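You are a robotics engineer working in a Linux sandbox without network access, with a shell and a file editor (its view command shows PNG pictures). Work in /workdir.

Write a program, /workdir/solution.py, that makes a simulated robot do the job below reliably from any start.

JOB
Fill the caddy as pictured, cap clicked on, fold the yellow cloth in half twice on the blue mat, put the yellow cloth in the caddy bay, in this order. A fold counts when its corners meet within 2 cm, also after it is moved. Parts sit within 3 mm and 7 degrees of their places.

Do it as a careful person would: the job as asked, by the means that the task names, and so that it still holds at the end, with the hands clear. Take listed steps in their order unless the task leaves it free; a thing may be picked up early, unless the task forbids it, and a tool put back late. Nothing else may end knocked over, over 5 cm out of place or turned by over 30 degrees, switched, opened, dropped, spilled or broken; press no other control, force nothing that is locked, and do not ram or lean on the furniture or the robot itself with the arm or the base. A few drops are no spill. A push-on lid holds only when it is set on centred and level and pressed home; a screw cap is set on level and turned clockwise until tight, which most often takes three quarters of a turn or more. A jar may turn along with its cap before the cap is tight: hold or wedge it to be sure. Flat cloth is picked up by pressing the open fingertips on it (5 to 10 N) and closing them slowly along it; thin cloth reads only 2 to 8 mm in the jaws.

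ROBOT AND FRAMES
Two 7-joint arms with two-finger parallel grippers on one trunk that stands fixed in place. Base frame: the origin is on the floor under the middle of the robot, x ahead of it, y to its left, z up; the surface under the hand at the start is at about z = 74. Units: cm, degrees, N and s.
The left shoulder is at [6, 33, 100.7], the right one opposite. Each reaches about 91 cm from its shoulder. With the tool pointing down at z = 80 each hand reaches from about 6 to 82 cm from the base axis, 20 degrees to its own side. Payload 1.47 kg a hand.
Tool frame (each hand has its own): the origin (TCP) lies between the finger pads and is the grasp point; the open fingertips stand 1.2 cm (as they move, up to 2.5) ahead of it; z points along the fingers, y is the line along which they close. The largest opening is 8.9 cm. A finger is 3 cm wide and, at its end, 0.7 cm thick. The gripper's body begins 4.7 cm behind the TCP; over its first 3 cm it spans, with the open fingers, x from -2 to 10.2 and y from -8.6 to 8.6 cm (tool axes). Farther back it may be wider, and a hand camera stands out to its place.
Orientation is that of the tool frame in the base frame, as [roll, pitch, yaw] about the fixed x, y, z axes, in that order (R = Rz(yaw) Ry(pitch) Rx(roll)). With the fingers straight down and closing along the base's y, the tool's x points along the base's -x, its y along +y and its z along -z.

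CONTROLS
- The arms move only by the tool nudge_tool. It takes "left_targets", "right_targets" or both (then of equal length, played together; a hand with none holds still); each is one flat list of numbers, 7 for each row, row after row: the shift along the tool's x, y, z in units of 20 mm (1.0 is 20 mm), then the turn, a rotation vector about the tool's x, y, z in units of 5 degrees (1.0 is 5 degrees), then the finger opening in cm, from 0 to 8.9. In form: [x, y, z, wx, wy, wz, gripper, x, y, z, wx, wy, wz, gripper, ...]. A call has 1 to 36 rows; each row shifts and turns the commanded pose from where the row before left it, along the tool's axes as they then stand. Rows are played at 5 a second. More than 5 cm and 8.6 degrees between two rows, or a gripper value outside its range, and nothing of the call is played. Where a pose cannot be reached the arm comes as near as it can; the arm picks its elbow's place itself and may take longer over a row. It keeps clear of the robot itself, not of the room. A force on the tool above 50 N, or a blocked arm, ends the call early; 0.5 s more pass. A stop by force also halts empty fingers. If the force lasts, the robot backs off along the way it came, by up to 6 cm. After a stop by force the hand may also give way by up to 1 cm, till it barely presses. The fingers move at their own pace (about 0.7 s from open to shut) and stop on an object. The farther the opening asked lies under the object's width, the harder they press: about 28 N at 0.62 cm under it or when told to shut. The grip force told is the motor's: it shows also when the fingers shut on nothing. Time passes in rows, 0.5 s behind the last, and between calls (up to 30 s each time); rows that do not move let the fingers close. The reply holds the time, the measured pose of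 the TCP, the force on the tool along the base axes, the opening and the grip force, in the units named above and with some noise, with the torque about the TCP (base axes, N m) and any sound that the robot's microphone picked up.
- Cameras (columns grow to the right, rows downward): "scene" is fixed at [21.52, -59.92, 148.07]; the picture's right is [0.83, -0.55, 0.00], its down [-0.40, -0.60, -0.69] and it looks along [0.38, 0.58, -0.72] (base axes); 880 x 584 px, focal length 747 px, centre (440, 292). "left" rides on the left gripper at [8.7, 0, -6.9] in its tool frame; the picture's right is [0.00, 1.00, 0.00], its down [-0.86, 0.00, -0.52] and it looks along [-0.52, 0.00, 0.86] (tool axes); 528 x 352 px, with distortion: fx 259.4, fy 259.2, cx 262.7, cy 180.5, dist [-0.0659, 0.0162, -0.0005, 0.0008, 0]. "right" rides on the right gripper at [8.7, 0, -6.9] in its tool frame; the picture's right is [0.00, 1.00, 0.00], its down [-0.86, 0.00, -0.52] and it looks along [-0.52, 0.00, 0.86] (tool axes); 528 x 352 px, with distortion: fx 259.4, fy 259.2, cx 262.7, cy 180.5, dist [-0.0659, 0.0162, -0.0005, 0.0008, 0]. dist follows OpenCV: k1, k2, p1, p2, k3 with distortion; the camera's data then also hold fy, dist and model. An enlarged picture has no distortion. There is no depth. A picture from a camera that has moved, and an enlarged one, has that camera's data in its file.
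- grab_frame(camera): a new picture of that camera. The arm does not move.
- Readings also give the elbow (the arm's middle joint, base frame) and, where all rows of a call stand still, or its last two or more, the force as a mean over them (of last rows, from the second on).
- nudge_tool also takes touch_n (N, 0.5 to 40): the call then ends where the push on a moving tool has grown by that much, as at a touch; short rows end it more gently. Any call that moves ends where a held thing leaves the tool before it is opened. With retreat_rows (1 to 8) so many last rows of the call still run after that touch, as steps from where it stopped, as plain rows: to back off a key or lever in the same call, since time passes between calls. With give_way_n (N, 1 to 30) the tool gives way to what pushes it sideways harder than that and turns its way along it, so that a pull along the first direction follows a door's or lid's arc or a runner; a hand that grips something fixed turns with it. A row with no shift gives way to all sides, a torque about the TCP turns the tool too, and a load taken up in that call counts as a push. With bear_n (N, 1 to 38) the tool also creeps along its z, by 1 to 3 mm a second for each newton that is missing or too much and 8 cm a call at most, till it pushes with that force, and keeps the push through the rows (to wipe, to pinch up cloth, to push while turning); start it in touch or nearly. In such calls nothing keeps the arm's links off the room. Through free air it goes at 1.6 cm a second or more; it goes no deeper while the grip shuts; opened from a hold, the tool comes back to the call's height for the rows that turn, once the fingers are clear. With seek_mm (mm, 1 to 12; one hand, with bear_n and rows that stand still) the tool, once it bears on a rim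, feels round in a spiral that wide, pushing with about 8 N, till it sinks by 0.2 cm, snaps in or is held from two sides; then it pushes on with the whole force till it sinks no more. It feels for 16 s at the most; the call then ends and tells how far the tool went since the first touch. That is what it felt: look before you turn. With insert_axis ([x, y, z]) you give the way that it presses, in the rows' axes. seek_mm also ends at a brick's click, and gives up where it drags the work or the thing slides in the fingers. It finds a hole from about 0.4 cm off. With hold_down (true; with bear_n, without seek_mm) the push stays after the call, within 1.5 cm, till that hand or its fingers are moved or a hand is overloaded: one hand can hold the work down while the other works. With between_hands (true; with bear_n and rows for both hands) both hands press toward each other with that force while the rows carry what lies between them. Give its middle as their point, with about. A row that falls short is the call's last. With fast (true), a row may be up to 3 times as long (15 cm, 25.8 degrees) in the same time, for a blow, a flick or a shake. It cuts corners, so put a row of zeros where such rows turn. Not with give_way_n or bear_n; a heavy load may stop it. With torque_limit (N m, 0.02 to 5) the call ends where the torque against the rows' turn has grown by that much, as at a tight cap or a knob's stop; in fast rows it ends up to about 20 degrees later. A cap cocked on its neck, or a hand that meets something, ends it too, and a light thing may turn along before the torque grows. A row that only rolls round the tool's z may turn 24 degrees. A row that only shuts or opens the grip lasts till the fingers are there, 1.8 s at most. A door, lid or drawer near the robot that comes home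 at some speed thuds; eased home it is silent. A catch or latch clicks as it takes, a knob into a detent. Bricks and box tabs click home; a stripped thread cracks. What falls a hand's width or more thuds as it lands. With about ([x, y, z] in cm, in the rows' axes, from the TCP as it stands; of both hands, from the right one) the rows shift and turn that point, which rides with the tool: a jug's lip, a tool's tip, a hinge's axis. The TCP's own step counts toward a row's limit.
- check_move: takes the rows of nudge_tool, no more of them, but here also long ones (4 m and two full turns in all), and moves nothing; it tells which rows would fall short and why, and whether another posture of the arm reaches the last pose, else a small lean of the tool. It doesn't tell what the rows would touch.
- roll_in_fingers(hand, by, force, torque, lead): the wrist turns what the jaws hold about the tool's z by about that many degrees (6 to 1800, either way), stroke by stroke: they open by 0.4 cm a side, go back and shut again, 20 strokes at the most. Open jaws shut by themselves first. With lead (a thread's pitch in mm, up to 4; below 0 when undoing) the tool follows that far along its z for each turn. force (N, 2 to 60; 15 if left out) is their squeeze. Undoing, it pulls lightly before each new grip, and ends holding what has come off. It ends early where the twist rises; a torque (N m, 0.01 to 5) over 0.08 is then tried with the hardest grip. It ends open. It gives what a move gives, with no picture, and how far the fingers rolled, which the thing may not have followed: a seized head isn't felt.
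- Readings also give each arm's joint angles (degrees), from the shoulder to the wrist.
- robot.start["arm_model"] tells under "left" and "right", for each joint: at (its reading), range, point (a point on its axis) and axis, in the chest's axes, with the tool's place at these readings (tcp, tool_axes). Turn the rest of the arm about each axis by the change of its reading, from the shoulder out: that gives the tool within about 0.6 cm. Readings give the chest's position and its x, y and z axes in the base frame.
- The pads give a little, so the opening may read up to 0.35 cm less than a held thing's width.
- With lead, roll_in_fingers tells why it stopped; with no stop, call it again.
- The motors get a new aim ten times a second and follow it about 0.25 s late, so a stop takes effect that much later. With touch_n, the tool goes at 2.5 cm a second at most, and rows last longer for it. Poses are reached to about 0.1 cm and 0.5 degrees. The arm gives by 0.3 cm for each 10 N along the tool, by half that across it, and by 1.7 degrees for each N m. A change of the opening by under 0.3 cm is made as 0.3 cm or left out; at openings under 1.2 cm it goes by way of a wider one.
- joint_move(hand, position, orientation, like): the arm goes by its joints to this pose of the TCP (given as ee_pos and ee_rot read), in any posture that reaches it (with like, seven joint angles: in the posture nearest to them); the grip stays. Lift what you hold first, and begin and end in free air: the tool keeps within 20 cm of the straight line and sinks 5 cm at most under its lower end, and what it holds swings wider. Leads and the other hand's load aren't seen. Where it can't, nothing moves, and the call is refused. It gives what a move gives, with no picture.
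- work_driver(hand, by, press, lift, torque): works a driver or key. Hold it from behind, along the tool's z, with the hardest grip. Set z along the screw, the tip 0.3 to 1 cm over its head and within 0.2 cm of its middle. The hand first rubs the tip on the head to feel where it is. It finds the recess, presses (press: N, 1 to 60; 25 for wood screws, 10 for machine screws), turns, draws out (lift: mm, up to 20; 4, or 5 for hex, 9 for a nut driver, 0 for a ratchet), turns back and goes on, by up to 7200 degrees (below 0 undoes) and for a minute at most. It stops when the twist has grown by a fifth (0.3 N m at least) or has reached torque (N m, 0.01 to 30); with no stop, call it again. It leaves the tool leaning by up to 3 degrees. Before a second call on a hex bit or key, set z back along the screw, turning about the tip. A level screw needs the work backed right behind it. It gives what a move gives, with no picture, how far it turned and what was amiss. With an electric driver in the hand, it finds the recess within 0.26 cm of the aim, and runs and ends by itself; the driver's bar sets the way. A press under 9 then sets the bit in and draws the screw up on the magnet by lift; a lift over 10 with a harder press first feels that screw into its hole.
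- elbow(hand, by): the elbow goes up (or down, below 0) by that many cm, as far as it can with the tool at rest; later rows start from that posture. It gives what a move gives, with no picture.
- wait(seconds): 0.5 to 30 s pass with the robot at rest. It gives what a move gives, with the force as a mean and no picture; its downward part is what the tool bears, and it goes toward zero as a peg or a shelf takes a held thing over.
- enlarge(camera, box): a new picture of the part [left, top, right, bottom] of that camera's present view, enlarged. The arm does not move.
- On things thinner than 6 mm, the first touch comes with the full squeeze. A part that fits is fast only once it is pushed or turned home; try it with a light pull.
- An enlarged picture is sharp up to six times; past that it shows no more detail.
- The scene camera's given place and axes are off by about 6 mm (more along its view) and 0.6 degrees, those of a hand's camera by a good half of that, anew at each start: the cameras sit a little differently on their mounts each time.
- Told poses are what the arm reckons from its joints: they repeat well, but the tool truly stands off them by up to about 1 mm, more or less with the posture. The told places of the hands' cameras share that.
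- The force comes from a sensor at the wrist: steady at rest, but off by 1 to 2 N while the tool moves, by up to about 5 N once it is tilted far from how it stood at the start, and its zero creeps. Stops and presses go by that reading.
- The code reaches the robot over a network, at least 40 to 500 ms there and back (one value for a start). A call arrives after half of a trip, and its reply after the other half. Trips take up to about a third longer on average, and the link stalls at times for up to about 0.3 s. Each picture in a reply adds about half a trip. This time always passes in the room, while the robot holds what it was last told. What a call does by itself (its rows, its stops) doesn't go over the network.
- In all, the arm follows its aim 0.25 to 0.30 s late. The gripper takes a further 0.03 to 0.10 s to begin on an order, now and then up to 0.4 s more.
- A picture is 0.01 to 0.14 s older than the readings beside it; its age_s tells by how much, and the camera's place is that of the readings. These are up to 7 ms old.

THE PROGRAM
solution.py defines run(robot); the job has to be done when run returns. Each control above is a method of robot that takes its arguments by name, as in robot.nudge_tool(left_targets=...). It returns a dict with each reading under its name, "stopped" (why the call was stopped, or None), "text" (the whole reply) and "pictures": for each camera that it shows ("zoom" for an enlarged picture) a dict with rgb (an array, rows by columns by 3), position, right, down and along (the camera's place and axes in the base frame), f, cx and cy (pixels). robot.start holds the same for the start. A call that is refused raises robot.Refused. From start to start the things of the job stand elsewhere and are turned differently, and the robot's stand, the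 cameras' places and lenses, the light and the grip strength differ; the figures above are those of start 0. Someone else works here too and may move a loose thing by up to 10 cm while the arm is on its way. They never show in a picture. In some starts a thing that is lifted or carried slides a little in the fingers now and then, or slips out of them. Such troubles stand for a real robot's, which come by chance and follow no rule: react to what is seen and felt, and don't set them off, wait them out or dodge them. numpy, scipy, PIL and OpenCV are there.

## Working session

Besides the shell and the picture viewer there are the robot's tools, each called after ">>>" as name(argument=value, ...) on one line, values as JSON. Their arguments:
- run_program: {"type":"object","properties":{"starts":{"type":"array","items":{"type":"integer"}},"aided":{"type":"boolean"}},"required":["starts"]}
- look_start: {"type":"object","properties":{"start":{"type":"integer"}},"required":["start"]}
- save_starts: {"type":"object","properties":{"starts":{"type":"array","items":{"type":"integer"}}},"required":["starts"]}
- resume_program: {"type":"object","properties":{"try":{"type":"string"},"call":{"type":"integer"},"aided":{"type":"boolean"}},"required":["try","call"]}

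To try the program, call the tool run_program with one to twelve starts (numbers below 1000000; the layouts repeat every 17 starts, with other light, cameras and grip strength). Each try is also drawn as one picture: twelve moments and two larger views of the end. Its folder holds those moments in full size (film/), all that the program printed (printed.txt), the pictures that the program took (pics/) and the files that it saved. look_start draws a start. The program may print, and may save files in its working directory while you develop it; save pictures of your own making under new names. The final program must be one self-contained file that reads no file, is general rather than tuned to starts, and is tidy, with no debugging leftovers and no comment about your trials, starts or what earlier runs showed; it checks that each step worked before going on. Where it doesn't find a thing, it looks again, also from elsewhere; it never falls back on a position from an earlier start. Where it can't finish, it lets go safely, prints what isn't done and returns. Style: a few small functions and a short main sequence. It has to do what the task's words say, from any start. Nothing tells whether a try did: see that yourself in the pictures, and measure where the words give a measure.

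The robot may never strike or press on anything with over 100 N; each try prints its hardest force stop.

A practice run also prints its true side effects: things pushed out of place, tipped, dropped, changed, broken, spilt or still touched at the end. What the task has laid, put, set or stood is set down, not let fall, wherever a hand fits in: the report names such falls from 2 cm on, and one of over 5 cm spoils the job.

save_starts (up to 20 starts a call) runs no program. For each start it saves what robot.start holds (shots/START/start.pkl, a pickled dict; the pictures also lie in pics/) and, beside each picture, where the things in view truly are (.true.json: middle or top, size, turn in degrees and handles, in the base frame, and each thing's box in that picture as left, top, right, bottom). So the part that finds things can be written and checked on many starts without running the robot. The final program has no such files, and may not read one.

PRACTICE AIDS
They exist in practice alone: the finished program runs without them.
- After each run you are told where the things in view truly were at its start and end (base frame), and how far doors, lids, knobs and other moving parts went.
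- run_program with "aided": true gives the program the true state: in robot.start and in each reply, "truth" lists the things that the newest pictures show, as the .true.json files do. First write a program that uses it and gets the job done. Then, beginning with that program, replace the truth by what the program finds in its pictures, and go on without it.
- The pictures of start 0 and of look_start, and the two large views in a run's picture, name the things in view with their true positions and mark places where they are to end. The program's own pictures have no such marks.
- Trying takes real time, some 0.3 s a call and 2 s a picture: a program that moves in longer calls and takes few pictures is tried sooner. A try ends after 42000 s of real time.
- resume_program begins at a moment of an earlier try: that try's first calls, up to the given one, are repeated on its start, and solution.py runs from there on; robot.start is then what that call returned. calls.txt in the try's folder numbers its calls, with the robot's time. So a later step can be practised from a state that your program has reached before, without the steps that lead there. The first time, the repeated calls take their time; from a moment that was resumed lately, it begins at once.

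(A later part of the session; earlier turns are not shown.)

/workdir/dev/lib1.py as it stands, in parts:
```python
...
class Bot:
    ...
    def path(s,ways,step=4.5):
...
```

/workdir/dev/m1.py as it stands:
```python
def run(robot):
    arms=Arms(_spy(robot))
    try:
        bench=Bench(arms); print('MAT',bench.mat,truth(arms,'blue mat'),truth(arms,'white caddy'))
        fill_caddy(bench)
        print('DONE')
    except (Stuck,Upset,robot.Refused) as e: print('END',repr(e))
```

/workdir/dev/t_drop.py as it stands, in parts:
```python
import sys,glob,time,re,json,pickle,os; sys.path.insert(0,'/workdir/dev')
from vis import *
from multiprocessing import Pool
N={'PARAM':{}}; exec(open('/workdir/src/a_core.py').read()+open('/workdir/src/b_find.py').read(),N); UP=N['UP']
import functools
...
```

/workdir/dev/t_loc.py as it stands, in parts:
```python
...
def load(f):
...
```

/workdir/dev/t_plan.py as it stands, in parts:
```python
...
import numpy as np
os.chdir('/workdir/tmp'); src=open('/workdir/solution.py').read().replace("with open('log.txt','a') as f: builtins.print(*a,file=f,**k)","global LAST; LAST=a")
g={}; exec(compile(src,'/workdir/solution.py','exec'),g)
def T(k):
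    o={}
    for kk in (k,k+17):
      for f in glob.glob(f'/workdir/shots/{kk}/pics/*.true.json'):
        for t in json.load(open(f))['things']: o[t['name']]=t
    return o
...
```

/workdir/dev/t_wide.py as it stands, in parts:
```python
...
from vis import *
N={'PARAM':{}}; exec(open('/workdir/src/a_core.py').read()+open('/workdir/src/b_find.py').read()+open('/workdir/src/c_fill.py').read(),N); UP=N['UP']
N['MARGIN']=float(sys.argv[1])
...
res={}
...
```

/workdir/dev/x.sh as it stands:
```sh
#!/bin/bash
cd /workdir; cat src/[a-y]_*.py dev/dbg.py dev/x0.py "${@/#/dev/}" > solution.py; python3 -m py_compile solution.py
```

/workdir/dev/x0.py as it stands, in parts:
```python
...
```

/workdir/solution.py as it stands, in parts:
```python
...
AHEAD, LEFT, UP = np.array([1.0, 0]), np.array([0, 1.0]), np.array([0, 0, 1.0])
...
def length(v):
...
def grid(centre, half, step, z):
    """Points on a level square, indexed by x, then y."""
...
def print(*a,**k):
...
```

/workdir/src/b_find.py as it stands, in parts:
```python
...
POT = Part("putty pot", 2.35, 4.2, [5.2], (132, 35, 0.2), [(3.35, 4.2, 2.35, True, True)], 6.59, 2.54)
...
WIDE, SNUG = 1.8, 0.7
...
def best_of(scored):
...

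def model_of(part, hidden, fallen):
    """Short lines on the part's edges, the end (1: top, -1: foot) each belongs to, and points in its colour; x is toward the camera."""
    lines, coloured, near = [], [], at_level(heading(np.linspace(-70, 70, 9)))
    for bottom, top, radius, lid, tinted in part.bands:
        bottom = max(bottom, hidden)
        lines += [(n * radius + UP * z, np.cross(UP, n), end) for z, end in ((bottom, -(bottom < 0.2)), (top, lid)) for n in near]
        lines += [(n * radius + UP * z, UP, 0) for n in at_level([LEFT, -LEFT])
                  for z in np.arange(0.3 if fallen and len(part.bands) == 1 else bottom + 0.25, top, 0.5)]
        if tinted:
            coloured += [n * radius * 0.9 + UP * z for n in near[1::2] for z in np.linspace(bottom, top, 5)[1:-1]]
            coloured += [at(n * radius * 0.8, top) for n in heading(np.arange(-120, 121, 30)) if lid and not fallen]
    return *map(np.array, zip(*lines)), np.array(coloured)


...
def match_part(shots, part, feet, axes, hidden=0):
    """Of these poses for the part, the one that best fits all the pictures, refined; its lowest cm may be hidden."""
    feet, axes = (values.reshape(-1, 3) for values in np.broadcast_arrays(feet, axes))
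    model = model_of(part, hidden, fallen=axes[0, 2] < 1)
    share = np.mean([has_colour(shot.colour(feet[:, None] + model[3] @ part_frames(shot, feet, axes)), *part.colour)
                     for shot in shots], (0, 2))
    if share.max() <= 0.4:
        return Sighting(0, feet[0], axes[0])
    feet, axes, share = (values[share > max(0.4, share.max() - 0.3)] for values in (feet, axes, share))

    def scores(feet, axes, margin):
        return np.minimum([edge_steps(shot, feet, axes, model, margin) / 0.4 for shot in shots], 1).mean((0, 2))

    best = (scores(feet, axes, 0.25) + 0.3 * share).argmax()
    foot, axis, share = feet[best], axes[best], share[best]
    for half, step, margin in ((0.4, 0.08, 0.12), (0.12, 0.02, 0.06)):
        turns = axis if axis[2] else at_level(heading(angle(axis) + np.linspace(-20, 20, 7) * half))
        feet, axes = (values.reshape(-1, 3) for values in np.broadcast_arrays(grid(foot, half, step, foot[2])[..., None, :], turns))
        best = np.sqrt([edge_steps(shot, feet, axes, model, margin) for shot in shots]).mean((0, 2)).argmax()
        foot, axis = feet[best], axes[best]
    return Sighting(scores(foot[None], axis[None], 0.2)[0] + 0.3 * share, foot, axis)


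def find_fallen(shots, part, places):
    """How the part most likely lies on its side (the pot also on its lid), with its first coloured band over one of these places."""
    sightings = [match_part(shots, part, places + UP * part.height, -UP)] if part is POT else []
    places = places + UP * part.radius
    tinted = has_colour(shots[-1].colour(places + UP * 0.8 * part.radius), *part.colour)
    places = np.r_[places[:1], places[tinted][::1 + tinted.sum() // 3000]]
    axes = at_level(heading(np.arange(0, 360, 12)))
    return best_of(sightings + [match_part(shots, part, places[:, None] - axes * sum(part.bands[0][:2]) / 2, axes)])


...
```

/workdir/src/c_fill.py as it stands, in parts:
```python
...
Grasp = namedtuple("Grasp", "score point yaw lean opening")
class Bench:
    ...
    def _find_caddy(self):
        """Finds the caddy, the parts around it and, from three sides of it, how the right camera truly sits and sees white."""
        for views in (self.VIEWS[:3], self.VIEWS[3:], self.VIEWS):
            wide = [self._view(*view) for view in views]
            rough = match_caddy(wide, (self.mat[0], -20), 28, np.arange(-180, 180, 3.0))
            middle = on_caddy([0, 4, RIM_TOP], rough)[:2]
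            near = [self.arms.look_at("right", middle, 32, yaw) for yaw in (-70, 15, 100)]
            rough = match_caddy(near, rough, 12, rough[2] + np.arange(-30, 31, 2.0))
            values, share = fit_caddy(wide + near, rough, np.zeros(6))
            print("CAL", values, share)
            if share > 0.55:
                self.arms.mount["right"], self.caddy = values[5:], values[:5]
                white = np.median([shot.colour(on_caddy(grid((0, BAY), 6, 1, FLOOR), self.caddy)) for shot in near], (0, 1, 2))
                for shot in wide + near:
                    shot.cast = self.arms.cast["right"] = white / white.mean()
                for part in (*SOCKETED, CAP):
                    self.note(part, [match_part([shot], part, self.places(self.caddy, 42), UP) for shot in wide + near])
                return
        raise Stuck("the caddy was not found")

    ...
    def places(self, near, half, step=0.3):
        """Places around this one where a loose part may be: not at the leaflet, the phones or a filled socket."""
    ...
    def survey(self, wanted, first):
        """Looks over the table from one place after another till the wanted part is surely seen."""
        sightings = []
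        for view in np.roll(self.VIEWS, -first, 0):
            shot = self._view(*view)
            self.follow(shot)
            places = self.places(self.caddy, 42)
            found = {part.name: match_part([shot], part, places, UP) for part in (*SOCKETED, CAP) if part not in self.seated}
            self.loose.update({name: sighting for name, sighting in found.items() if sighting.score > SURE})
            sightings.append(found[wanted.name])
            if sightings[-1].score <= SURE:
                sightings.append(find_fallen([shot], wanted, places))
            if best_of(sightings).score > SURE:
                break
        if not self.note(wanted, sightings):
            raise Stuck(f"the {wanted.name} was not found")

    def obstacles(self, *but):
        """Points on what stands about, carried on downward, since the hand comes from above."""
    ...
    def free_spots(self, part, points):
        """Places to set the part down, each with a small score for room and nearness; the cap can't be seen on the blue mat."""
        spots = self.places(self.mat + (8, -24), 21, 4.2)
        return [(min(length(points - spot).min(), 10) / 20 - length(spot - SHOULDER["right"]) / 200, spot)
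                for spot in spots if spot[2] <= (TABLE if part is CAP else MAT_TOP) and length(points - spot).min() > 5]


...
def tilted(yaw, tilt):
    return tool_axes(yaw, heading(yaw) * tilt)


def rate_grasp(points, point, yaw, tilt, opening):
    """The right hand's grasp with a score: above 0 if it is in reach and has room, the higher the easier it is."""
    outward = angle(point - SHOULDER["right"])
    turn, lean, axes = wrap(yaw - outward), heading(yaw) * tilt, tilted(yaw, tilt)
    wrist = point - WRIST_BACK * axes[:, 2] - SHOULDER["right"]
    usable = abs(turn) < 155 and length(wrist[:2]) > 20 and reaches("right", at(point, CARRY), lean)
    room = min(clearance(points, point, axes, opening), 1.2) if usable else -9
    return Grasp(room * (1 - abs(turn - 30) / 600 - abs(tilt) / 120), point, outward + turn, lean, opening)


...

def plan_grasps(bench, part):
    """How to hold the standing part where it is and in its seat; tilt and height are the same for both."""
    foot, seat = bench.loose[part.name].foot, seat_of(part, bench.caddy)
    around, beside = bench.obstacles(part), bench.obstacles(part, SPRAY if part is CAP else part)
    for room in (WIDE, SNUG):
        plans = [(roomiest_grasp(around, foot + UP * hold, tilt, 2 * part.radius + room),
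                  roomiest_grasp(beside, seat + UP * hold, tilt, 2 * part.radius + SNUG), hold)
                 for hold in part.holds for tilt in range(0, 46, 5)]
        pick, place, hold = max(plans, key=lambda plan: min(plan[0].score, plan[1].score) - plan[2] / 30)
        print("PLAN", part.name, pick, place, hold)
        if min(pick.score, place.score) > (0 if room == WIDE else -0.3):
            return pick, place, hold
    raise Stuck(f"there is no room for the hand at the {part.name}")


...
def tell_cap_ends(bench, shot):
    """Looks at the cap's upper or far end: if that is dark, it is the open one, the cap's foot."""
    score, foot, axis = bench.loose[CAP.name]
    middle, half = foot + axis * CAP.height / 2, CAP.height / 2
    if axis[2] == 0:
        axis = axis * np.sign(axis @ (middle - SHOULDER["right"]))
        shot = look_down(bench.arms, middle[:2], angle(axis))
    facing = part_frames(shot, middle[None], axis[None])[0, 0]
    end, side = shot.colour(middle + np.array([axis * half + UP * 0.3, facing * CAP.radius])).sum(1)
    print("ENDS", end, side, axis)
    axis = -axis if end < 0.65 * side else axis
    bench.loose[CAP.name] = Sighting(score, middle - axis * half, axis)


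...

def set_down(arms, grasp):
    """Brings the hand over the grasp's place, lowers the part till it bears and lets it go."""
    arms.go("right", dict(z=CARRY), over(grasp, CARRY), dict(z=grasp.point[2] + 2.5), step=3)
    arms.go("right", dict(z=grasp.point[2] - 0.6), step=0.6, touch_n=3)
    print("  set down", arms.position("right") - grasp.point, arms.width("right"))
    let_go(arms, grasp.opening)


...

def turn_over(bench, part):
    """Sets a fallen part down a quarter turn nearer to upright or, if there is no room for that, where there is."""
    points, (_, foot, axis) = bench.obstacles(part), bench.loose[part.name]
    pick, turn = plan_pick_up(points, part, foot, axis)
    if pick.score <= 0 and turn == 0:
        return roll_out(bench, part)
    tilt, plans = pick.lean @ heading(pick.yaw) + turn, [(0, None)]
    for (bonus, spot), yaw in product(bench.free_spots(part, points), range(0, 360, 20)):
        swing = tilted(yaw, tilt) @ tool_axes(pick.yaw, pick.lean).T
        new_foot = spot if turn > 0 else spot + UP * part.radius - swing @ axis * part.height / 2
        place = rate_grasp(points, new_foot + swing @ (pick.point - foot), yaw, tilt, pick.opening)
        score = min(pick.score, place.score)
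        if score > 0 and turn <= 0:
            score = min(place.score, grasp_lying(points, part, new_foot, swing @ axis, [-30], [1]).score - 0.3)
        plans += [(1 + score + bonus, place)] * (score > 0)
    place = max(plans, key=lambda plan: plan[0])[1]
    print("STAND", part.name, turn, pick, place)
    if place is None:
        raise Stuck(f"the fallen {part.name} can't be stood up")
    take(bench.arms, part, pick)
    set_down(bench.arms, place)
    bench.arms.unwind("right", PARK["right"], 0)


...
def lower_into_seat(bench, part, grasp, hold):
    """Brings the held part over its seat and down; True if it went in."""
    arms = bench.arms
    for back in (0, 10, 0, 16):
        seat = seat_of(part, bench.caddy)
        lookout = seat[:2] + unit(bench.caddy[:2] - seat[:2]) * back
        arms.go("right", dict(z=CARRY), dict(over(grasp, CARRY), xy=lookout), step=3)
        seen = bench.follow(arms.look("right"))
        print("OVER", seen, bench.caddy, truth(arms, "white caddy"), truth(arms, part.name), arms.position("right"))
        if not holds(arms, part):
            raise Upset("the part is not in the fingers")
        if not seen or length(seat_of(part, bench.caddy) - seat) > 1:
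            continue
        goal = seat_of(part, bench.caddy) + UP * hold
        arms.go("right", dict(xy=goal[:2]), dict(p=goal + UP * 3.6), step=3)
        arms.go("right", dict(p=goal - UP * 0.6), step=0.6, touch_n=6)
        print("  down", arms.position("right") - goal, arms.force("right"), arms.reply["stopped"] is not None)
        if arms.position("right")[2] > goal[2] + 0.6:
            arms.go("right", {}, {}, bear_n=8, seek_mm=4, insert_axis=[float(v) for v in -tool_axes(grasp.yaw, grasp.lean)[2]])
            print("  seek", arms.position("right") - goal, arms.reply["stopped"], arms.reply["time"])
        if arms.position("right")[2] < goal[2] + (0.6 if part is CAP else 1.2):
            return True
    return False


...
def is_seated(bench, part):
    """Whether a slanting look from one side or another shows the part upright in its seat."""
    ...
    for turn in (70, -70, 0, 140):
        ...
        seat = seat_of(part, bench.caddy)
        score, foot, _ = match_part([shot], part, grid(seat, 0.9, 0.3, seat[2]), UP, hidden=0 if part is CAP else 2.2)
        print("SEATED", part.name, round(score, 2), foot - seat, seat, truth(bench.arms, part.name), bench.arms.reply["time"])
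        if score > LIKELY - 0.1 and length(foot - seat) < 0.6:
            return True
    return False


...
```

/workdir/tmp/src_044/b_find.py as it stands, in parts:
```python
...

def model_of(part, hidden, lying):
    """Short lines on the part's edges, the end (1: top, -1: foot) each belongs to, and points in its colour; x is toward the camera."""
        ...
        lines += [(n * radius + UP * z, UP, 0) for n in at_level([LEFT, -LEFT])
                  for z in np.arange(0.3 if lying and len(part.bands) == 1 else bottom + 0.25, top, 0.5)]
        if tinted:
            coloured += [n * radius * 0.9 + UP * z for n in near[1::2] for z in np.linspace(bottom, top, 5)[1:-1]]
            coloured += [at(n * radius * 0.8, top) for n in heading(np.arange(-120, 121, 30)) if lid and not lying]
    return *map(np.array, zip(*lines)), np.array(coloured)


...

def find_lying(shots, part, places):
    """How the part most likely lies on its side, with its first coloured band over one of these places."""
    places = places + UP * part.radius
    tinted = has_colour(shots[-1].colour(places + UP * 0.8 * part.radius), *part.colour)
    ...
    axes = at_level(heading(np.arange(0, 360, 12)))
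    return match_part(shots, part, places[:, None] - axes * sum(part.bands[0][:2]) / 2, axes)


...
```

```bash
cd /workdir; python3 - <<'E'
p='src/b_find.py'; s=open(p).read()
s=s.replace('''def find_fallen(shots, part, places):
    """How the part most likely lies on its side (the pot also on its lid), with its first coloured band over one of these places."""
    sightings = [match_part(shots, part, places + UP * part.height, -UP)] if part is POT else []
''','''def find_lying(shots, part, places):
    """How the part most likely lies on its side, with its first coloured band over one of these places."""
''')
s=s.replace("return best_of(sightings + [match_part(shots, part, places[:, None] - axes * sum(part.bands[0][:2]) / 2, axes)])","return match_part(shots, part, places[:, None] - axes * sum(part.bands[0][:2]) / 2, axes)")
s=s.replace("fallen=axes[0, 2] < 1","lying=axes[0, 2] == 0").replace("hidden, fallen)","hidden, lying)").replace("if fallen and","if lying and").replace("not fallen]","not lying]")
open(p,'w').write(s)
p='src/c_fill.py'; s=open(p).read()
s=s.replace("find_fallen","find_lying")
s=s.replace('''    return Grasp(room * (1 - abs(turn - 30) / 600 - abs(tilt) / 120), point, outward + turn, lean, opening)''','''    awkward = abs(turn - 30) / 600 + abs(tilt) / 120
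    return Grasp(room - abs(room) * awkward, point, outward + turn, lean, opening)''')
s=s.replace("if min(pick.score, place.score) > (0 if room == WIDE else -0.3):","if pick.score > (0 if room == WIDE else -0.4) and place.score > -0.7:")
s=s.replace("grid(seat, 0.9, 0.3, seat[2])","grid(seat, 1.2, 0.3, seat[2])").replace("length(foot - seat) < 0.6:","length(foot - seat) < 0.8:")
open(p,'w').write(s)
E
sed -i 's/find_fallen/find_lying/g' dev/t_wide.py dev/t_drop.py; dev/x.sh m1.py; python3 dev/t_plan.py | grep -E "^( 5| 8|11|14|16)"
cat > dev/t_turn.py <<'E'
import sys,os,json,glob,time; sys.path.insert(0,'/workdir/dev')
import numpy as np, collections
os.chdir('/workdir/tmp'); src=open('/workdir/solution.py').read().replace("with open('log.txt','a') as f: builtins.print(*a,file=f,**k)","global LAST; LAST=a")
g={}; exec(compile(src,'/workdir/solution.py','exec'),g); UP=g['UP']
def T(k):
    o={}
    for kk in (k,k+17):
      for f in glob.glob(f'/workdir/shots/{kk}/pics/*.true.json'):
        for t in json.load(open(f))['things']: o[t['name']]=t
    return o
class A:
    def __getattr__(s,n): return lambda *a,**k: np.zeros(3)
g['take']=g['set_down']=lambda *a:None
rng=np.random.default_rng(int(sys.argv[1])); res=collections.Counter()
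for k in range(17):
    t=T(k); b=g['Bench'].__new__(g['Bench']); b.arms=A(); b.mat=np.array(t['blue mat']['top'][:2]); c=t['white caddy']; b.caddy=np.r_[c['centre'][:2],c['yaw'],0,0]; b.seated=[]; b.loose={}
    parts=(*g['SOCKETED'],g['CAP'])
    for p in parts:
        for n,o in t.items():
            if p.name in n: b.loose[p.name]=g['Sighting'](1,np.r_[o['centre'][:2],74],UP)
    out=[]
    for p in parts:
        pts=b.obstacles(p); f0=b.loose[p.name].foot; seat=g['seat_of'](p,b.caddy)
        while 1:
            xy=(f0+(seat-f0)*rng.uniform(0,.9))[:2]+rng.normal(0,5,2); pl=b.places(xy,0.01,1); ax=np.r_[g['heading'](rng.uniform(0,360)),0]
            if not len(pl): continue
            foot=pl[0]+UP*p.radius-ax*p.height/2
            if g['length'](pts[:,None]-(foot+ax*np.linspace(0,p.height,9)[:,None])).min()>p.radius*0.9 and xy[0]>b.mat[0]-19: break
        if p is g['CAP'] and k%2: foot,ax=pl[0]+UP*p.height,-UP
        seq=''
        for i in range(5):
            b.loose[p.name]=g['Sighting'](1,foot,ax)
            try: g['turn_over'](b,p)
            except g['Stuck'] as e: seq+='X'+g['LAST'][0][0]; break
            L=g['LAST']
            if L[0]=='ROLL': seq+='r'; foot=foot+L[2]*0.8*p.radius; continue
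            _,_,turn,pick,place=L; sw=g['tool_axes'](place.yaw,place.lean)@g['tool_axes'](pick.yaw,pick.lean).T
            foot=place.point+sw@(foot-pick.point); ax=np.round(sw@ax,6); seq+={90:'U',0:'m',-90:'d'}[turn]
            if turn==90:
                b.loose[p.name]=g['Sighting'](1,foot,ax)
                try: g['plan_grasps'](b,p)
                except g['Stuck']: seq+='!'
                break
        out.append('%-6s'%seq+str(foot.round().astype(int)[:2])); res[seq]+=1; b.seated.append(p)
    print('%2d'%k,' | '.join(out))
print(res)
E
time python3 dev/t_turn.py 0
```

```text
 5 t15 h5.2  1.0@  60  0.6@ -40 | t15 h6.3  1.0@ -10  1.0@  60 | t25 h9.0  0.9@  40  0.9@  70 | t30 h8.4  0.9@  40  0.5@  70 | t20 h3.3  1.0@  50  1.0@  50 5s
 8 t 0 h5.2  1.2@  40  0.8@  30 | t10 h6.3  1.1@  10  1.1@  30 | t15 h9.0  1.0@  30  1.0@  10 | t30 h8.4  0.9@  20  0.6@  10 | t30 h3.3  0.7@  -0  0.9@  30 7s
11 t45 h5.2  0.5@ -70  0.5@  40 | t30 h8.0  0.8@ -30  0.9@  20 | t45 h9.0  0.7@  30  0.2@  50 | t35 h8.4  0.8@  20 -0.1@  -0 | t35 h3.3  0.8@  30  0.8@  30 4s
14 t30 h5.2  0.7@ -30  0.3@  20 | t40 h6.3  0.5@ -90  0.5@  40 | t45 h9.0  0.7@  40  0.3@  50 | t40 h8.4  0.8@  30 -0.1@  -0 | t40 h3.3  0.8@  30  0.8@  40 4s
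16 t30 h5.2  0.8@  20  0.6@  40 | t15 h8.0  1.0@  30  1.0@  50 | t10 h5.6  1.1@  60  0.8@  -0 | t 0 h6.8  1.2@  30  1.1@  20 | t 0 h3.3  1.1@  10  1.1@  30 5sTraceback (most recent call last):
  File "/workdir/dev/t_turn.py", line 33, in <module>
    try: g['turn_over'](b,p)
         ~~~~~~~~~~~~~~^^^^^
  File "/workdir/solution.py", line 814, in turn_over
    plans += [(1 + score + bonus, place)] * (score > 0)
             ~~~~~~~~~~~~~~~~~~~~~~~~~~~~~^~~~~~~~~~~~~
TypeError: can't multiply sequence by non-int of type 'numpy.bool'

real	0m0.486s
user	0m0.626s
sys	0m0.048s
```

```bash
cd /workdir; python3 - <<'E'
p='src/c_fill.py'; s=open(p).read()
s=s.replace('''        plans += [(1 + score + bonus, place)] * (score > 0)
''','''        if score > 0:
            plans.append((1 + score + bonus, place))
''')
open(p,'w').write(s)
E
dev/x.sh m1.py; (python3 dev/t_turn.py 1 > tmp/o1.txt &) ; time python3 dev/t_turn.py 0; sleep 20; cat tmp/o1.txt
```

```text
 0 mU    [42 10] | mU    [42 10] | rmU   [42 10] | mU    [ 55 -31] | mU    [ 42 -32]
 1 rrrrr [ 39 -39] | rrrrr [ 41 -23] | rrmU  [ 37 -36] | mU    [ 37 -36] | dU    [ 37 -36]
 2 mU    [47 -3] | mU    [47 -3] | mU    [ 47 -11] | mU    [ 47 -36] | U     [ 47 -24]
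 3 mU    [36 10] | mU    [32  6] | mU    [32  6] | mU    [32  6] | XS    [ 49 -26]
 4 mU    [47 -3] | rmU   [47  1] | mU    [ 47 -11] | U     [ 47 -11] | mU    [ 47 -16]
 5 mU    [47  7] | mU    [47  7] | mU    [47  7] | U     [47  7] | dU    [ 47 -26]
 6 mU    [47 -3] | mU    [47 -3] | XR    [ 83 -33] | rmU   [ 47 -24] | U     [ 47 -32]
 7 U     [42  2] | mU    [42  2] | mU    [42 -2] | U     [42 -2] | XS    [ 45 -39]
 8 mU    [57  0] | mU    [57  0] | rmU   [ 57 -29] | U     [ 57 -42] | XR    [ 82 -40]
 9 mU    [37 10] | rmU   [37 10] | mU    [37 10] | U     [ 41 -31] | dU    [ 41 -32]
10 U     [42  7] | U     [42  7] | U     [42  7] | U     [42 11] | mU    [ 42 -26]
11 mU    [57  0] | rrrrm [ 57 -12] | rrrU  [57 -8] | mU    [57 -8] | dU    [ 57 -42]
12 U     [47  1] | U     [47  1] | mU    [47  1] | U     [47  1] | U     [ 47 -36]
13 U     [47  1] | rmU   [ 47 -24] | mU    [ 47 -24] | U     [ 47 -36] | dU    [ 47 -36]
14 mU    [57  6] | mU    [57  2] | rmU   [57  2] | U     [57  2] | mU    [ 57 -31]
15 rmU   [47  6] | U     [47  6] | mU    [47  6] | U     [ 47 -23] | XS    [ 60 -16]
16 rmU   [47 15] | U     [47 -1] | U     [ 47 -10] | mU    [ 47 -26] | mU    [ 47 -26]
Counter({'mU': 38, 'U': 23, 'rmU': 9, 'dU': 5, 'XS': 3, 'rrrrr': 2, 'XR': 2, 'rrmU': 1, 'rrrrm': 1, 'rrrU': 1})
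 0 mU    [42 10] | mU    [42 10] | mU    [42 10] | mU    [ 55 -31] | U     [ 42 -32]
 1 mU    [ 41 -36] | rrmU  [ 41 -36] | mU    [ 37 -36] | mU    [ 37 -36] | dU    [ 37 -36]
 2 U     [47 -3] | rrmU  [47 -3] | U     [ 47 -11] | rmU   [ 47 -36] | mU    [ 47 -24]
 3 mU    [36 10] | U     [32  6] | mU    [32  6] | U     [32  2] | XS    [ 42 -36]
 4 mU    [47 -3] | mU    [47 -3] | rrmU  [ 47 -11] | mU    [ 47 -11] | U     [ 47 -16]
 5 mU    [47  7] | mU    [47  7] | mU    [47  7] | U     [47  7] | dU    [ 47 -26]
 6 U     [47 -3] | mU    [47 -3] | mU    [ 47 -24] | mU    [ 47 -24] | rU    [ 47 -32]
 7 U     [42 -2] | rU    [42 -2] | mU    [42 -2] | mU    [42 -2] | XS    [ 43 -45]
 8 mU    [57  0] | mU    [57  0] | mU    [ 57 -29] | U     [ 57 -42] | XR    [ 78 -44]
 9 mU    [37 10] | rmU   [37 10] | mU    [37 10] | U     [ 41 -32] | dU    [ 41 -32]
10 mU    [42 15] | rrmU  [42  7] | U     [42  7] | mU    [42  7] | U     [ 42 -26]
11 mU    [57  0] | mU    [57 -8] | mU    [57 -8] | U     [57 -8] | dU    [ 57 -42]
12 U     [47  1] | mU    [47  1] | mU    [47  1] | mU    [47  1] | U     [ 47 -36]
13 mU    [47  1] | U     [ 47 -24] | mU    [ 47 -24] | mU    [ 47 -36] | XS    [ 82 -31]
14 mU    [57  6] | mU    [57  2] | mU    [57  2] | mU    [57  2] | mU    [ 57 -31]
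15 mU    [47  6] | mU    [47  6] | mU    [47  6] | U     [ 47 -23] | dU    [ 47 -27]
16 mU    [47 15] | U     [47  7] | U     [ 47 -10] | U     [ 47 -26] | mU    [ 47 -26]
Counter({'mU': 47, 'U': 21, 'dU': 5, 'rrmU': 4, 'XS': 3, 'rmU': 2, 'rU': 2, 'XR': 1})
real	3m40.786s
user	2m53.295s
sys	0m35.047s
```

```bash
cd /workdir; sed -i 's/self.places(self.mat + (8, -24), 21, 4.2)/self.places(self.mat + (8, -26), 21, 3.5)/; s/and length(points - spot).min() > 5\]/and length(points - spot).min() > 4]/' src/c_fill.py; cat dev/f2.py; python3 dev/f2.py 041; cut -c1-260 runs/041_start0/log.txt | tail -n +7
```

```text
import re,sys,glob,numpy as np
np.set_printoptions(precision=1,suppress=True,linewidth=220)
def own(l):
    m=re.search(r'\|([^|]*)\| gap',l); return np.array([p.split(',') for p in m.group(1).split()],float)
for d in sorted(glob.glob(f'/workdir/runs/{sys.argv[1]}_start*'),key=lambda d:int(d.split('start')[1])):
    L=open(d+'/log.txt').read().split('\n'); edge=float(re.search(r'edge (\S+)','\n'.join(L)).group(1))
    i=[n for n,l in enumerate(L) if l.startswith('EDGE')]
    if not i: continue
    i=i[0]; c=own(L[i]); o=np.argsort(c[:,0]); near,far=o[:2],o[2:]
    near=near[np.argsort(c[near,1])]
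    print(d[-7:],'edge %.1f tilt'%edge,re.search(r'\} (\d+) ',L[i]).group(1),'y',re.findall(r'y=(\S+?)\d{3,},',L[i]))
    for l in L[i:i+9]:
        if '| gap' in l and not l.startswith('SLIDE'):
            c=own(l); st=re.search(r'array\(\[([^\]]*)\]',l); w=re.search(r' w(\d\.\d+) f\d+ Fz(\S+)',l)
            print('   %-7s'%l.split()[0],'near',' '.join('%.1f,%.1f,%.1f'%tuple(p-(edge,0,0)) for p in c[near]),'far',' '.join('%.1f,%.1f'%tuple((p-(edge,0,0))[:2]) for p in c[far]),w.groups() if w else '', (np.array(st.group(1).split(','),float)-(edge,0,74,0,0,0))[[0,2,4]] if st and 'placed' in l else '')
        if l.startswith('  SEE'): break
_start0 edge 34.7 tilt 45 y ['15.']
   EDGE    near -2.0,9.3,-1.0 -1.5,9.7,-0.8 far 26.8,9.6 27.6,9.7  
   under   near -2.4,9.6,1.2 -1.7,9.8,0.7 far 26.8,9.6 27.6,9.7  
   gripped near -2.1,9.6,2.2 -1.5,9.8,1.5 far 26.8,9.6 27.6,9.7 ('0.29', '3') 
   freed   near -0.2,9.6,5.4 -0.5,10.7,3.7 far 26.8,9.6 27.6,9.7 ('0.29', '2') 
   placed  near 12.3,9.6,7.4 11.2,9.9,6.6 far 26.8,9.6 27.6,9.7 ('0.29', '-0') [12.   7.4  0.1]
   placed  near 19.1,9.5,7.5 17.8,10.0,6.6 far 26.8,9.7 27.6,9.7 ('0.29', '-0') [19.   7.4  1.1]
   placed  near 26.3,9.8,4.2 25.4,10.1,3.2 far 28.0,9.4 28.7,9.4 ('0.29', '3') [25.3  3.8 15.8]
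   SEE     near 30.8,9.1,0.5 29.1,9.1,0.7 far 28.0,9.1 28.7,9.2  
_start1 edge 29.7 tilt 45 y ['14.']
   EDGE    near -2.5,7.0,-0.5 -1.8,7.6,-0.7 far 26.6,7.1 27.4,7.6  
   under   near -2.5,7.1,1.0 -1.9,7.6,0.6 far 26.6,7.1 27.4,7.6  
   gripped near -2.2,7.1,2.0 -1.7,7.6,1.2 far 26.6,7.1 27.4,7.6 ('0.29', '-0') 
   freed   near -1.5,8.0,4.1 -1.0,8.6,3.3 far 26.6,7.1 27.4,7.6 ('0.29', '-1') 
   placed  near 13.8,7.4,6.9 12.8,7.7,6.3 far 26.6,7.1 27.4,7.6 ('0.29', '0') [12.   7.4  0.3]
   placed  near 21.2,7.5,6.6 20.1,7.7,6.2 far 26.6,7.1 27.4,7.6 ('0.29', '0') [19.1  7.5 -5.2]
   placed  near 28.1,7.5,3.5 27.1,8.0,3.2 far 27.6,7.3 28.0,7.6 ('0.32', '4') [26.   3.6  3. ]
   SEE     near 29.5,7.3,0.2 28.4,7.6,0.6 far 27.6,7.2 28.0,7.6  
_start2 edge 39.6 tilt 45 y ['7.']
   EDGE    near -2.2,2.6,-0.5 -1.2,3.0,-0.4 far 26.9,2.7 27.9,3.1  
   under   near -1.9,2.8,2.2 -1.1,3.0,1.4 far 26.9,2.7 27.9,3.1  
   gripped near -1.3,2.7,3.0 -0.8,3.0,1.8 far 26.9,2.7 27.9,3.1 ('0.28', '1') 
   freed   near 0.9,2.8,6.1 0.9,3.1,4.7 far 26.9,2.7 27.9,3.1 ('0.28', '1') 
   placed  near 12.7,2.8,7.1 11.8,3.1,6.0 far 26.9,2.7 27.9,3.1 ('0.28', '-0') [12.   7.4  0.1]
   placed  near 20.1,2.9,7.0 18.8,3.1,6.1 far 26.9,2.7 27.9,3.1 ('0.28', '-1') [19.3  7.4 -5. ]
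   placed  near 27.5,3.0,3.2 26.4,3.2,2.2 far 27.4,2.7 28.3,3.1 ('0.28', '2') [26.4  3.7 -5.8]
   SEE     near 28.9,2.8,0.3 27.5,2.9,0.8 far 27.4,2.7 28.3,3.1  
_start3 edge 24.7 tilt 30 y ['8.']
   EDGE    near -1.8,2.7,-0.8 -1.9,3.1,-1.6 far 27.0,2.8 27.2,2.5  
_start4 edge 39.7 tilt 45 y ['15.', '4.']
   EDGE    near -2.0,3.1,-0.9 -1.8,3.4,-1.6 far 26.8,2.9 26.9,2.5  
   under   near -1.8,3.6,2.5 -1.8,3.7,2.3 far 26.8,2.9 27.0,2.5  
   gripped near -1.4,3.6,2.9 -1.3,3.6,2.7 far 26.8,2.9 27.0,2.5 ('0.29', '0') 
   freed   near 0.6,3.6,5.9 0.7,3.6,5.7 far 26.8,2.9 27.0,2.5 ('0.29', '0') 
   placed  near 12.0,3.6,10.2 11.9,3.6,10.2 far 26.8,2.9 27.0,2.5 ('0.29', '0') [12.  10.3  0.2]
   placed  near 19.3,3.6,8.3 19.2,3.7,8.3 far 26.9,2.9 27.0,2.5 ('0.29', '0') [19.2  8.3 -5. ]
   placed  near 25.9,3.5,3.4 25.8,3.6,3.4 far 27.3,2.9 27.4,2.4 ('0.29', '1') [25.8  3.6  1.7]
   SEE     near 29.0,3.3,0.4 28.7,3.5,0.8 far 27.3,2.9 27.5,2.5  
_start7 edge 34.9 tilt 45 y ['7.']
   EDGE    near -2.0,2.4,-0.3 -2.1,2.5,-1.0 far 27.0,2.9 27.2,2.6  
   under   near -2.0,2.7,1.7 -2.3,2.6,1.6 far 27.0,2.9 27.2,2.6  
   gripped near -1.7,2.8,2.2 -2.3,2.8,2.0 far 27.0,2.9 27.2,2.6 ('0.29', '0') 
   freed   near 0.1,2.9,5.1 -1.3,4.1,3.9 far 27.0,2.9 27.2,2.6 ('0.29', '-0') 
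   placed  near 12.3,3.0,8.8 10.0,3.3,9.0 far 27.0,2.9 27.2,2.6 ('0.29', '0') [11.9  9.4  0.1]
   placed  near 19.6,2.8,7.9 17.3,3.2,8.3 far 27.0,2.9 27.2,2.6 ('0.29', '0') [19.3  8.5 -4.8]
   placed  near 27.4,3.4,3.1 24.2,3.4,3.5 far 27.8,3.0 28.1,2.7 ('0.29', '3') [25.9  3.7  1.8]
   SEE     near 28.8,2.7,0.6 28.8,2.6,0.7 far 27.8,3.0 28.1,2.7  
_start8 edge 49.6 tilt 45 y ['8.']
   EDGE    near -2.0,2.9,-0.9 -1.5,3.1,-0.7 far 26.8,3.0 27.6,3.2  
   under   near -2.1,3.0,1.5 -1.6,3.1,0.8 far 26.8,3.0 27.6,3.2  
   gripped near -1.6,3.0,2.2 -1.4,3.2,1.3 far 26.8,3.0 27.6,3.2 ('0.29', '-0') 
   freed   near 0.9,3.2,6.0 0.6,3.3,4.7 far 26.8,3.0 27.6,3.2 ('0.29', '-0') 
   placed  near 12.6,3.1,5.8 11.6,3.1,5.1 far 26.8,3.0 27.6,3.2 ('0.29', '-0') [12.   6.3 -0.1]
   placed  near 19.4,3.1,5.9 18.2,3.2,5.2 far 26.8,3.0 27.6,3.2 ('0.29', '0') [19.   6.5  0.1]
   placed  near 26.8,3.4,3.5 26.7,3.4,3.1 far 28.2,3.1 28.6,3.3 ('0.29', '3') [25.6  3.8 15.1]
   SEE     near 29.3,3.0,0.3 28.6,3.0,0.8 far 28.1,3.0 28.6,3.3  
start11 edge 49.7 tilt 45 y ['15.', '4.']
   EDGE    near -2.2,2.8,-0.8 -1.8,3.3,-1.4 far 27.1,2.9 27.1,3.0  
   under   near -1.9,3.2,2.5 -1.6,3.4,2.1 far 27.1,2.9 27.1,3.0  
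   gripped near -1.5,3.1,3.0 -1.2,3.3,2.5 far 27.1,2.9 27.1,3.0 ('0.29', '1') 
   freed   near 0.6,3.1,6.0 0.9,3.3,5.6 far 27.1,2.9 27.1,3.0 ('0.29', '0') 
   placed  near 11.9,3.1,10.2 11.8,3.3,9.8 far 27.1,2.9 27.1,3.0 ('0.29', '0') [12.  10.4  0.4]
   placed  near 18.7,3.1,8.2 18.7,3.4,7.8 far 27.1,2.9 27.1,3.0 ('0.29', '0') [18.7  8.4  8.6]
   placed  near 24.9,3.2,3.4 25.0,3.4,3.0 far 29.6,3.8 29.5,3.8 ('0.29', '2') [24.9  3.5 24.6]
   SEE     near 31.9,4.2,0.3 30.2,3.4,1.0 far 29.8,3.6 29.7,3.6  
start14 edge 49.7 tilt 45 y ['8.']
   EDGE    near -1.9,2.8,-1.0 -1.9,3.4,-2.1 far 26.6,2.7 26.9,2.7  
   under   near -2.3,3.6,0.6 -2.9,4.3,1.1 far 26.6,2.7 26.9,2.7  
   gripped near -2.3,3.2,2.3 -2.7,4.4,2.2 far 26.6,2.7 26.9,2.7 ('0.33', '0') 
   freed   near -0.8,3.5,5.2 -1.5,5.5,4.3 far 26.6,2.7 26.9,2.7 ('0.33', '0') 
   placed  near 12.0,3.1,12.6 10.1,4.5,12.5 far 26.6,2.7 26.9,2.7 ('0.33', '-0') [11.9 12.4  0.2]
   placed  near 19.2,3.0,9.0 17.7,4.1,8.9 far 26.6,2.7 26.9,2.7 ('0.33', '-0') [19.1  8.6  0.3]
   placed  near 26.5,3.5,4.6 23.1,4.7,3.3 far 27.5,2.5 27.9,2.6 ('0.33', '4') [25.3  3.8 14.9]
   SEE     near 30.3,3.0,0.5 30.1,3.5,0.9 far 27.5,2.6 28.0,2.6  
start16 edge 39.7 tilt 30 y ['18.']
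   EDGE    near -1.9,12.8,-1.0 -2.1,13.0,-1.7 far 26.7,13.1 27.0,12.6  
   under   near -2.3,14.4,0.5 -2.6,14.2,-0.3 far 26.6,13.0 26.8,12.6  
   gripped near -2.6,14.3,2.5 -3.0,15.0,0.2 far 26.1,13.0 26.3,12.6 ('0.99', '0') 
   freed   near -1.2,14.8,5.3 -1.3,15.3,3.2 far 26.1,13.0 26.3,12.6 ('0.99', '-0') 
   placed  near 10.4,13.8,8.1 9.1,14.0,6.4 far 26.1,13.0 26.3,12.6 ('0.99', '0') [12.   7.4 -0.2]
   placed  near 17.4,14.1,7.9 16.2,14.1,6.5 far 26.1,13.1 26.3,12.6 ('0.99', '0') [19.2  7.4 -4.8]
   placed  near 26.9,13.6,4.8 24.0,13.5,3.6 far 26.4,13.1 26.7,12.6 ('0.97', '1') [ 26.4   3.6 -14.1]
   SEE     near 31.0,13.0,0.3 30.5,12.9,0.5 far 26.8,13.2 27.1,12.7  
  note spray cap [1.29 1.27 1.29 0.92 1.3  0.84] [ 43.79 -30.26  74.  ] [[43.7, -30.2, 75.4], -171.0, 0]
LAYOUT 0 {'zoom': 1, 'rounds': 7, 'lax': 1, 'off': 1.5, 'h': 5, 'setback': 2.5} edge 34.72499999999997
  park right [1.5, -21.6, 10.5, 126.0, 4.2, 75.1, 10.0] 38.6
  SEE [60.03 35.11] area 203 w 18.58 d 18.11 full 0.603 turn -34.2 |63.3,43.2,0.1 55.2,40.1,0.1 53.0,28.9,0.2 70.9,39.2,0.1| gap 20.7/20.7 40.4 21:43
DRAG [56.23 29.94] -37.56819460101173 [36.12  6.74]
  park left [7.7, -35.0, -23.9, 133.1, -13.7, 80.1, -9.7] 52.9
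  SEE [44.85 19.02] area 301 w 28.32 d 18.03 full 0.589 turn -20.0 |47.6,33.1,0.4 41.4,31.7,0.2 39.1,5.5,0.2 55.6,21.4,0.3| gap 28.9/28.9 58.0 21:44
SPREAD -60 (Pinch(spot=array([52.84, 21.93]), yaw=56.3428438759466, lean=array([0., 0.])), Pinch(spot=array([41.05,  8.77]), yaw=15.044469070822345, lean=array([0., 0.]))) (90, 90) 17.661594716888917
  pinched l w0.29 f8 Fz9 r w1.12 f28 Fz8 [array([56.2 ,  0.22, -0.03]), array([15.4 ,  0.22, -0.04])] |47.3,33.4,0.2 41.3,31.4,0.2 40.6,5.1,0.2 54.7,22.2,0.2| gap 29.1/29.1
  freed l w0.29 f8 Fz0 r w1.09 f28 Fz-0
  taut 18.499999999999996 |42.0,34.1,3.5 36.9,10.2,1.0 41.7,15.7,22.9 40.6,32.1,28.1| gap 24.4/35.0
  park left [-27.7, -31.2, 2.6, 133.4, 1.5, 78.1, -26.2] 86.8
  SEE [49.06 19.84] area 758 w 28.69 d 29.16 full 0.907 turn -9.8 |36.9,36.8,0.1 33.1,8.0,-0.7 60.3,11.6,0.4 64.8,31.2,0.2| gap 39.3/39.3 91.5 21:49
SPREAD 180 (Pinch(spot=array([39.36, 34.8 ]), yaw=81.36135856860531, lean=array([0., 0.])), Pinch(spot=array([36.49,  8.7 ]), yaw=90.52877708150449, lean=array([0., 0.]))) (90, 90) 26.25551242491928
  pinched l w0.32 f5 Fz14 r w0.24 f28 Fz9 [array([81.4,  0. , -0. ]), array([90.5,  0.5, -0.1])] |38.5,36.7,0.1 34.5,8.8,1.4 58.0,10.0,0.4 64.3,30.4,0.3| gap 36.8/36.8
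  freed l w0.29 f4 Fz-0 r w0.24 f28 Fz-0
  taut 26.079999999999995 |37.9,36.4,27.3 36.8,8.4,27.1 36.5,6.1,5.5 38.3,33.3,3.3| gap 30.3/37.4
  park left [-41.5, -33.2, 13.4, 134.3, 7.5, 77.9, -31.6] 121.7
  SEE [51.19 20.04] area 707 w 30.11 d 26.53 full 0.885 turn 4.2 |61.3,35.6,1.8 58.7,7.2,0.4 39.1,4.2,1.1 37.1,33.2,0.2| gap 38.5/38.5 126.4 21:52
SPREAD 180 (Pinch(spot=array([40.02, 32.14]), yaw=91.86828873504277, lean=array([0., 0.])), Pinch(spot=array([41.65,  5.43]), yaw=94.07187344032873, lean=array([0., 0.]))) (90, 90) 26.76175362200271
  pinched l w0.29 f8 Fz6 r w0.29 f5 Fz7 [array([91.8 ,  0.11, -0.2 ]), array([94.3,  0. ,  0. ])] |59.5,35.9,0.8 57.6,7.2,0.5 40.7,4.5,0.2 38.8,33.1,0.2| gap 36.6/36.6
  freed l w0.29 f9 Fz-0 r w0.29 f5 Fz-0
  taut 26.580000000000002 |40.7,36.8,3.3 40.0,8.0,3.6 38.4,6.9,27.2 38.7,36.5,27.0| gap 30.0/38.3
  park left [-58.5, -36.5, 25.9, 133.7, 15.4, 80.1, -39.9] 157.0
  SEE [51.09 21.97] area 718 w 29.80 d 24.98 full 0.965 turn -0.9 |38.6,37.2,0.1 38.4,8.1,0.4 59.5,7.4,0.4 59.6,36.1,0.3| gap 36.4/36.4 163.5 21:56
FOLD1 {'left': Pinch(spot=array([53.27, 35.  ]), yaw=88.38002039616393, lean=array([0., 0.])), 'right': Pinch(spot=array([53.15,  9.01]), yaw=86.41962541971726, lean=array([0., 0.]))}
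  park right [14.3, -21.2, -0.3, 126.2, 0.2, 74.8, 13.9] 166.6
  pinched l w0.29 f5 Fz8 r w0.29 f8 Fz8 [array([88.1,  0.1, -0.1]), array([86.2 ,  0.09, -0.11])] |40.6,37.5,0.1 40.2,8.0,0.4 58.3,7.5,0.4 58.1,36.2,0.3| gap 34.8/34.8
  freed l w0.29 f5 Fz-0 r w0.29 f8 Fz-0
  hangs |66.2,4.2,1.2 37.2,6.0,1.4 36.4,5.3,1.4 65.3,3.8,1.3| gap 29.8/29.8 [5.7, 43.0, 31.4, 70.2, -22.0, 72.7, 36.5] [44.0, 8.6, 6.2, 116.3, -1.1, 55.2, 50.3]
  brush |66.4,6.6,0.2 37.2,6.7,0.3 36.5,5.9,0.2 65.5,6.2,0.3| gap 29.9/29.9
  laid l w0.29 f6 Fz0 r w0.29 f8 Fz0 [array([64.62, 22.63, 77.43,  0.1 ,  0.  , -0.  ]), array([37.93, 22.51, 77.49, -0.1 ,  0.1 , -0.1 ])] |66.5,9.6,0.2 37.0,9.8,0.2 36.4,9.4,0.3 65.7,9.5,0.4| gap 30.1/30.1
  park left [-40.5, -32.8, 12.3, 134.0, 7.2, 78.1, -31.6] 197.3
  SEE [51.08 16.69] area 426 w 14.61 d 30.01 full 0.973 turn 0.4 |66.3,9.7,0.2 36.9,9.7,0.2 36.3,9.4,0.2 65.5,9.6,0.4| gap 30.0/30.0 200.6 21:59
  park right [31.7, -22.2, -15.0, 126.2, -5.4, 75.2, 19.1] 203.6
SLIDE [51.08 16.69] ((array([46.79, 16.69]), 0),) [51.07 16.65 76.21 90.1   0.1   0.  ] |66.3,9.7,0.2 36.9,9.7,0.2 36.3,9.4,0.3 65.5,9.6,0.5| gap 30.0/30.0
  park left [-31.5, -32.0, 5.8, 133.8, 3.1, 78.1, -27.1] 215.5
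  SEE [47.74 16.66] area 401 w 14.73 d 28.64 full 0.951 turn 0.6 |62.3,9.7,0.2 33.2,9.7,-0.8 32.7,9.3,-1.0 61.5,9.6,0.4| gap 29.6/29.6 219.1 22:00
EDGE {'right': Grip(y=15.193798065185547, yaw=90, splay=0)} 45 |62.3,9.7,0.2 33.2,9.7,-0.8 32.7,9.3,-1.0 61.5,9.6,0.4| gap 29.6/29.6
  under [array([1.6, 1. , 2.7])] |62.3,9.7,0.2 33.0,9.8,0.7 32.3,9.6,1.2 61.5,9.6,0.4| gap 30.0/30.0
  gripped r w0.29 f28 Fz3 |62.3,9.7,0.2 33.2,9.8,1.5 32.6,9.6,2.2 61.5,9.6,0.4| gap 29.7/29.8
  freed r w0.29 f28 Fz2 |62.3,9.7,0.2 34.2,10.7,3.7 34.5,9.6,5.4 61.5,9.6,0.4| gap 28.1/28.3
  placed r w0.29 f29 Fz-0 [array([46.72, 15.23, 81.41, 90.1 ,  0.1 ,  0.1 ])] |62.3,9.7,0.2 45.9,9.9,6.6 47.0,9.6,7.4 61.5,9.6,0.4| gap 16.4/17.6
  placed r w0.29 f28 Fz-0 [array([53.69, 15.16, 81.42, 90.  ,  1.1 , -0.3 ])] |62.3,9.7,0.2 52.5,10.0,6.6 53.8,9.5,7.5 61.5,9.7,0.5| gap 9.8/11.7
  placed r w0.29 f28 Fz3 [array([59.98, 15.31, 77.78, 89.89, 15.8 ,  0.07])] |63.4,9.4,0.3 60.1,10.1,3.2 61.0,9.8,4.2 62.7,9.4,0.6| gap 3.4/4.6
  SEE [57.78 16.18] area 222 w 14.87 d 15.99 full 0.932 turn -2.4 |63.4,9.2,0.2 63.8,9.1,0.7 65.5,9.1,0.5 62.7,9.1,0.4| gap 2.8/2.8 248.9 22:03
  park right [22.7, -21.2, -7.6, 126.0, -2.5, 74.9, 15.9] 252.1
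SLIDE [57.78 16.18] ((array([46.72, 18.18]), 0), (array([46.72, 18.18]), -90)) [57.82 16.05 76.38 87.7   0.09 -0.2 ] |63.5,9.2,0.2 63.8,9.1,0.8 65.5,9.1,0.4 62.7,9.1,0.4| gap 2.8/2.8
  park left [-49.2, -33.6, 19.3, 133.3, 10.8, 79.1, -35.2] 267.9
  SEE [47.06 18.18] area 223 w 15.90 d 14.84 full 0.947 turn 1.3 |40.2,12.0,0.2 40.1,11.8,0.8 40.2,10.0,0.6 40.1,12.7,0.4| gap 2.7/2.7 273.9 22:05
  park right [21.4, -21.0, -6.1, 125.6, -2.2, 75.4, 16.2] 277.8
SLIDE [47.06 18.18] ((array([38.89, 18.18]), 0),) [47.11 18.24 76.36 91.4   0.   -0.1 ] |40.2,12.0,0.2 40.1,11.8,0.8 40.2,10.0,0.6 40.1,12.7,0.4| gap 2.7/2.7
  park left [-12.0, -31.8, -9.4, 133.4, -4.9, 78.2, -19.2] 290.5
  SEE [39.05 18.07] area 213 w 15.97 d 14.81 full 0.899 turn 1.1 |32.9,12.0,-1.8 32.3,11.8,-1.0 32.4,10.0,-1.1 32.8,12.8,-1.7| gap 2.8/2.9 293.1 22:06
EDGE {'right': Grip(y=15.683517456054688, yaw=90, splay=0)} 45 |32.9,12.0,-1.8 32.3,11.8,-1.0 32.4,10.0,-1.1 32.8,12.8,-1.7| gap 2.8/2.9
  under [array([1.2, 1.3, 2.9])] |33.1,12.3,2.3 32.7,11.9,3.7 33.1,10.1,3.2 33.0,12.9,2.4| gap 2.8/2.9
  gripped r w1.31 f28 Fz3 |33.1,12.3,2.4 32.8,11.8,3.7 33.0,10.1,3.1 32.9,12.9,2.5| gap 2.8/2.9
  freed r w1.31 f28 Fz3 |35.0,12.4,5.6 34.8,11.9,6.7 35.0,10.2,6.3 34.8,13.0,5.7| gap 2.8/2.9
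  hanging r w1.12 f26 Fz-0 |41.2,12.4,29.6 41.5,11.9,31.2 41.3,10.1,30.4 41.1,12.8,30.3| gap 2.7/2.7
  over r w0.48 f8 Fz-0 [ 61.43 -10.18  93.1  -82.2    0.13  -0.18] |61.4,-6.8,18.5 59.5,-6.3,19.8 58.6,-5.0,18.9 60.6,-7.2,19.0| gap 3.3/3.4
  laid r w0.45 f28 Fz4 [ 49.37 -11.76  78.13 -82.44  21.81   2.9 ] |49.3,-8.4,3.9 46.8,-8.6,4.0 45.9,-7.9,2.8 48.4,-8.9,4.0| gap 3.4/3.6
  SEE [ 51.53 -13.45] area 179 w 14.83 d 16.42 full 0.736 turn 2.9 |47.1,-8.3,2.0 44.5,-8.3,3.9 45.3,-6.5,3.1 46.4,-8.8,2.9| gap 2.6/3.2 330.7 22:11
```

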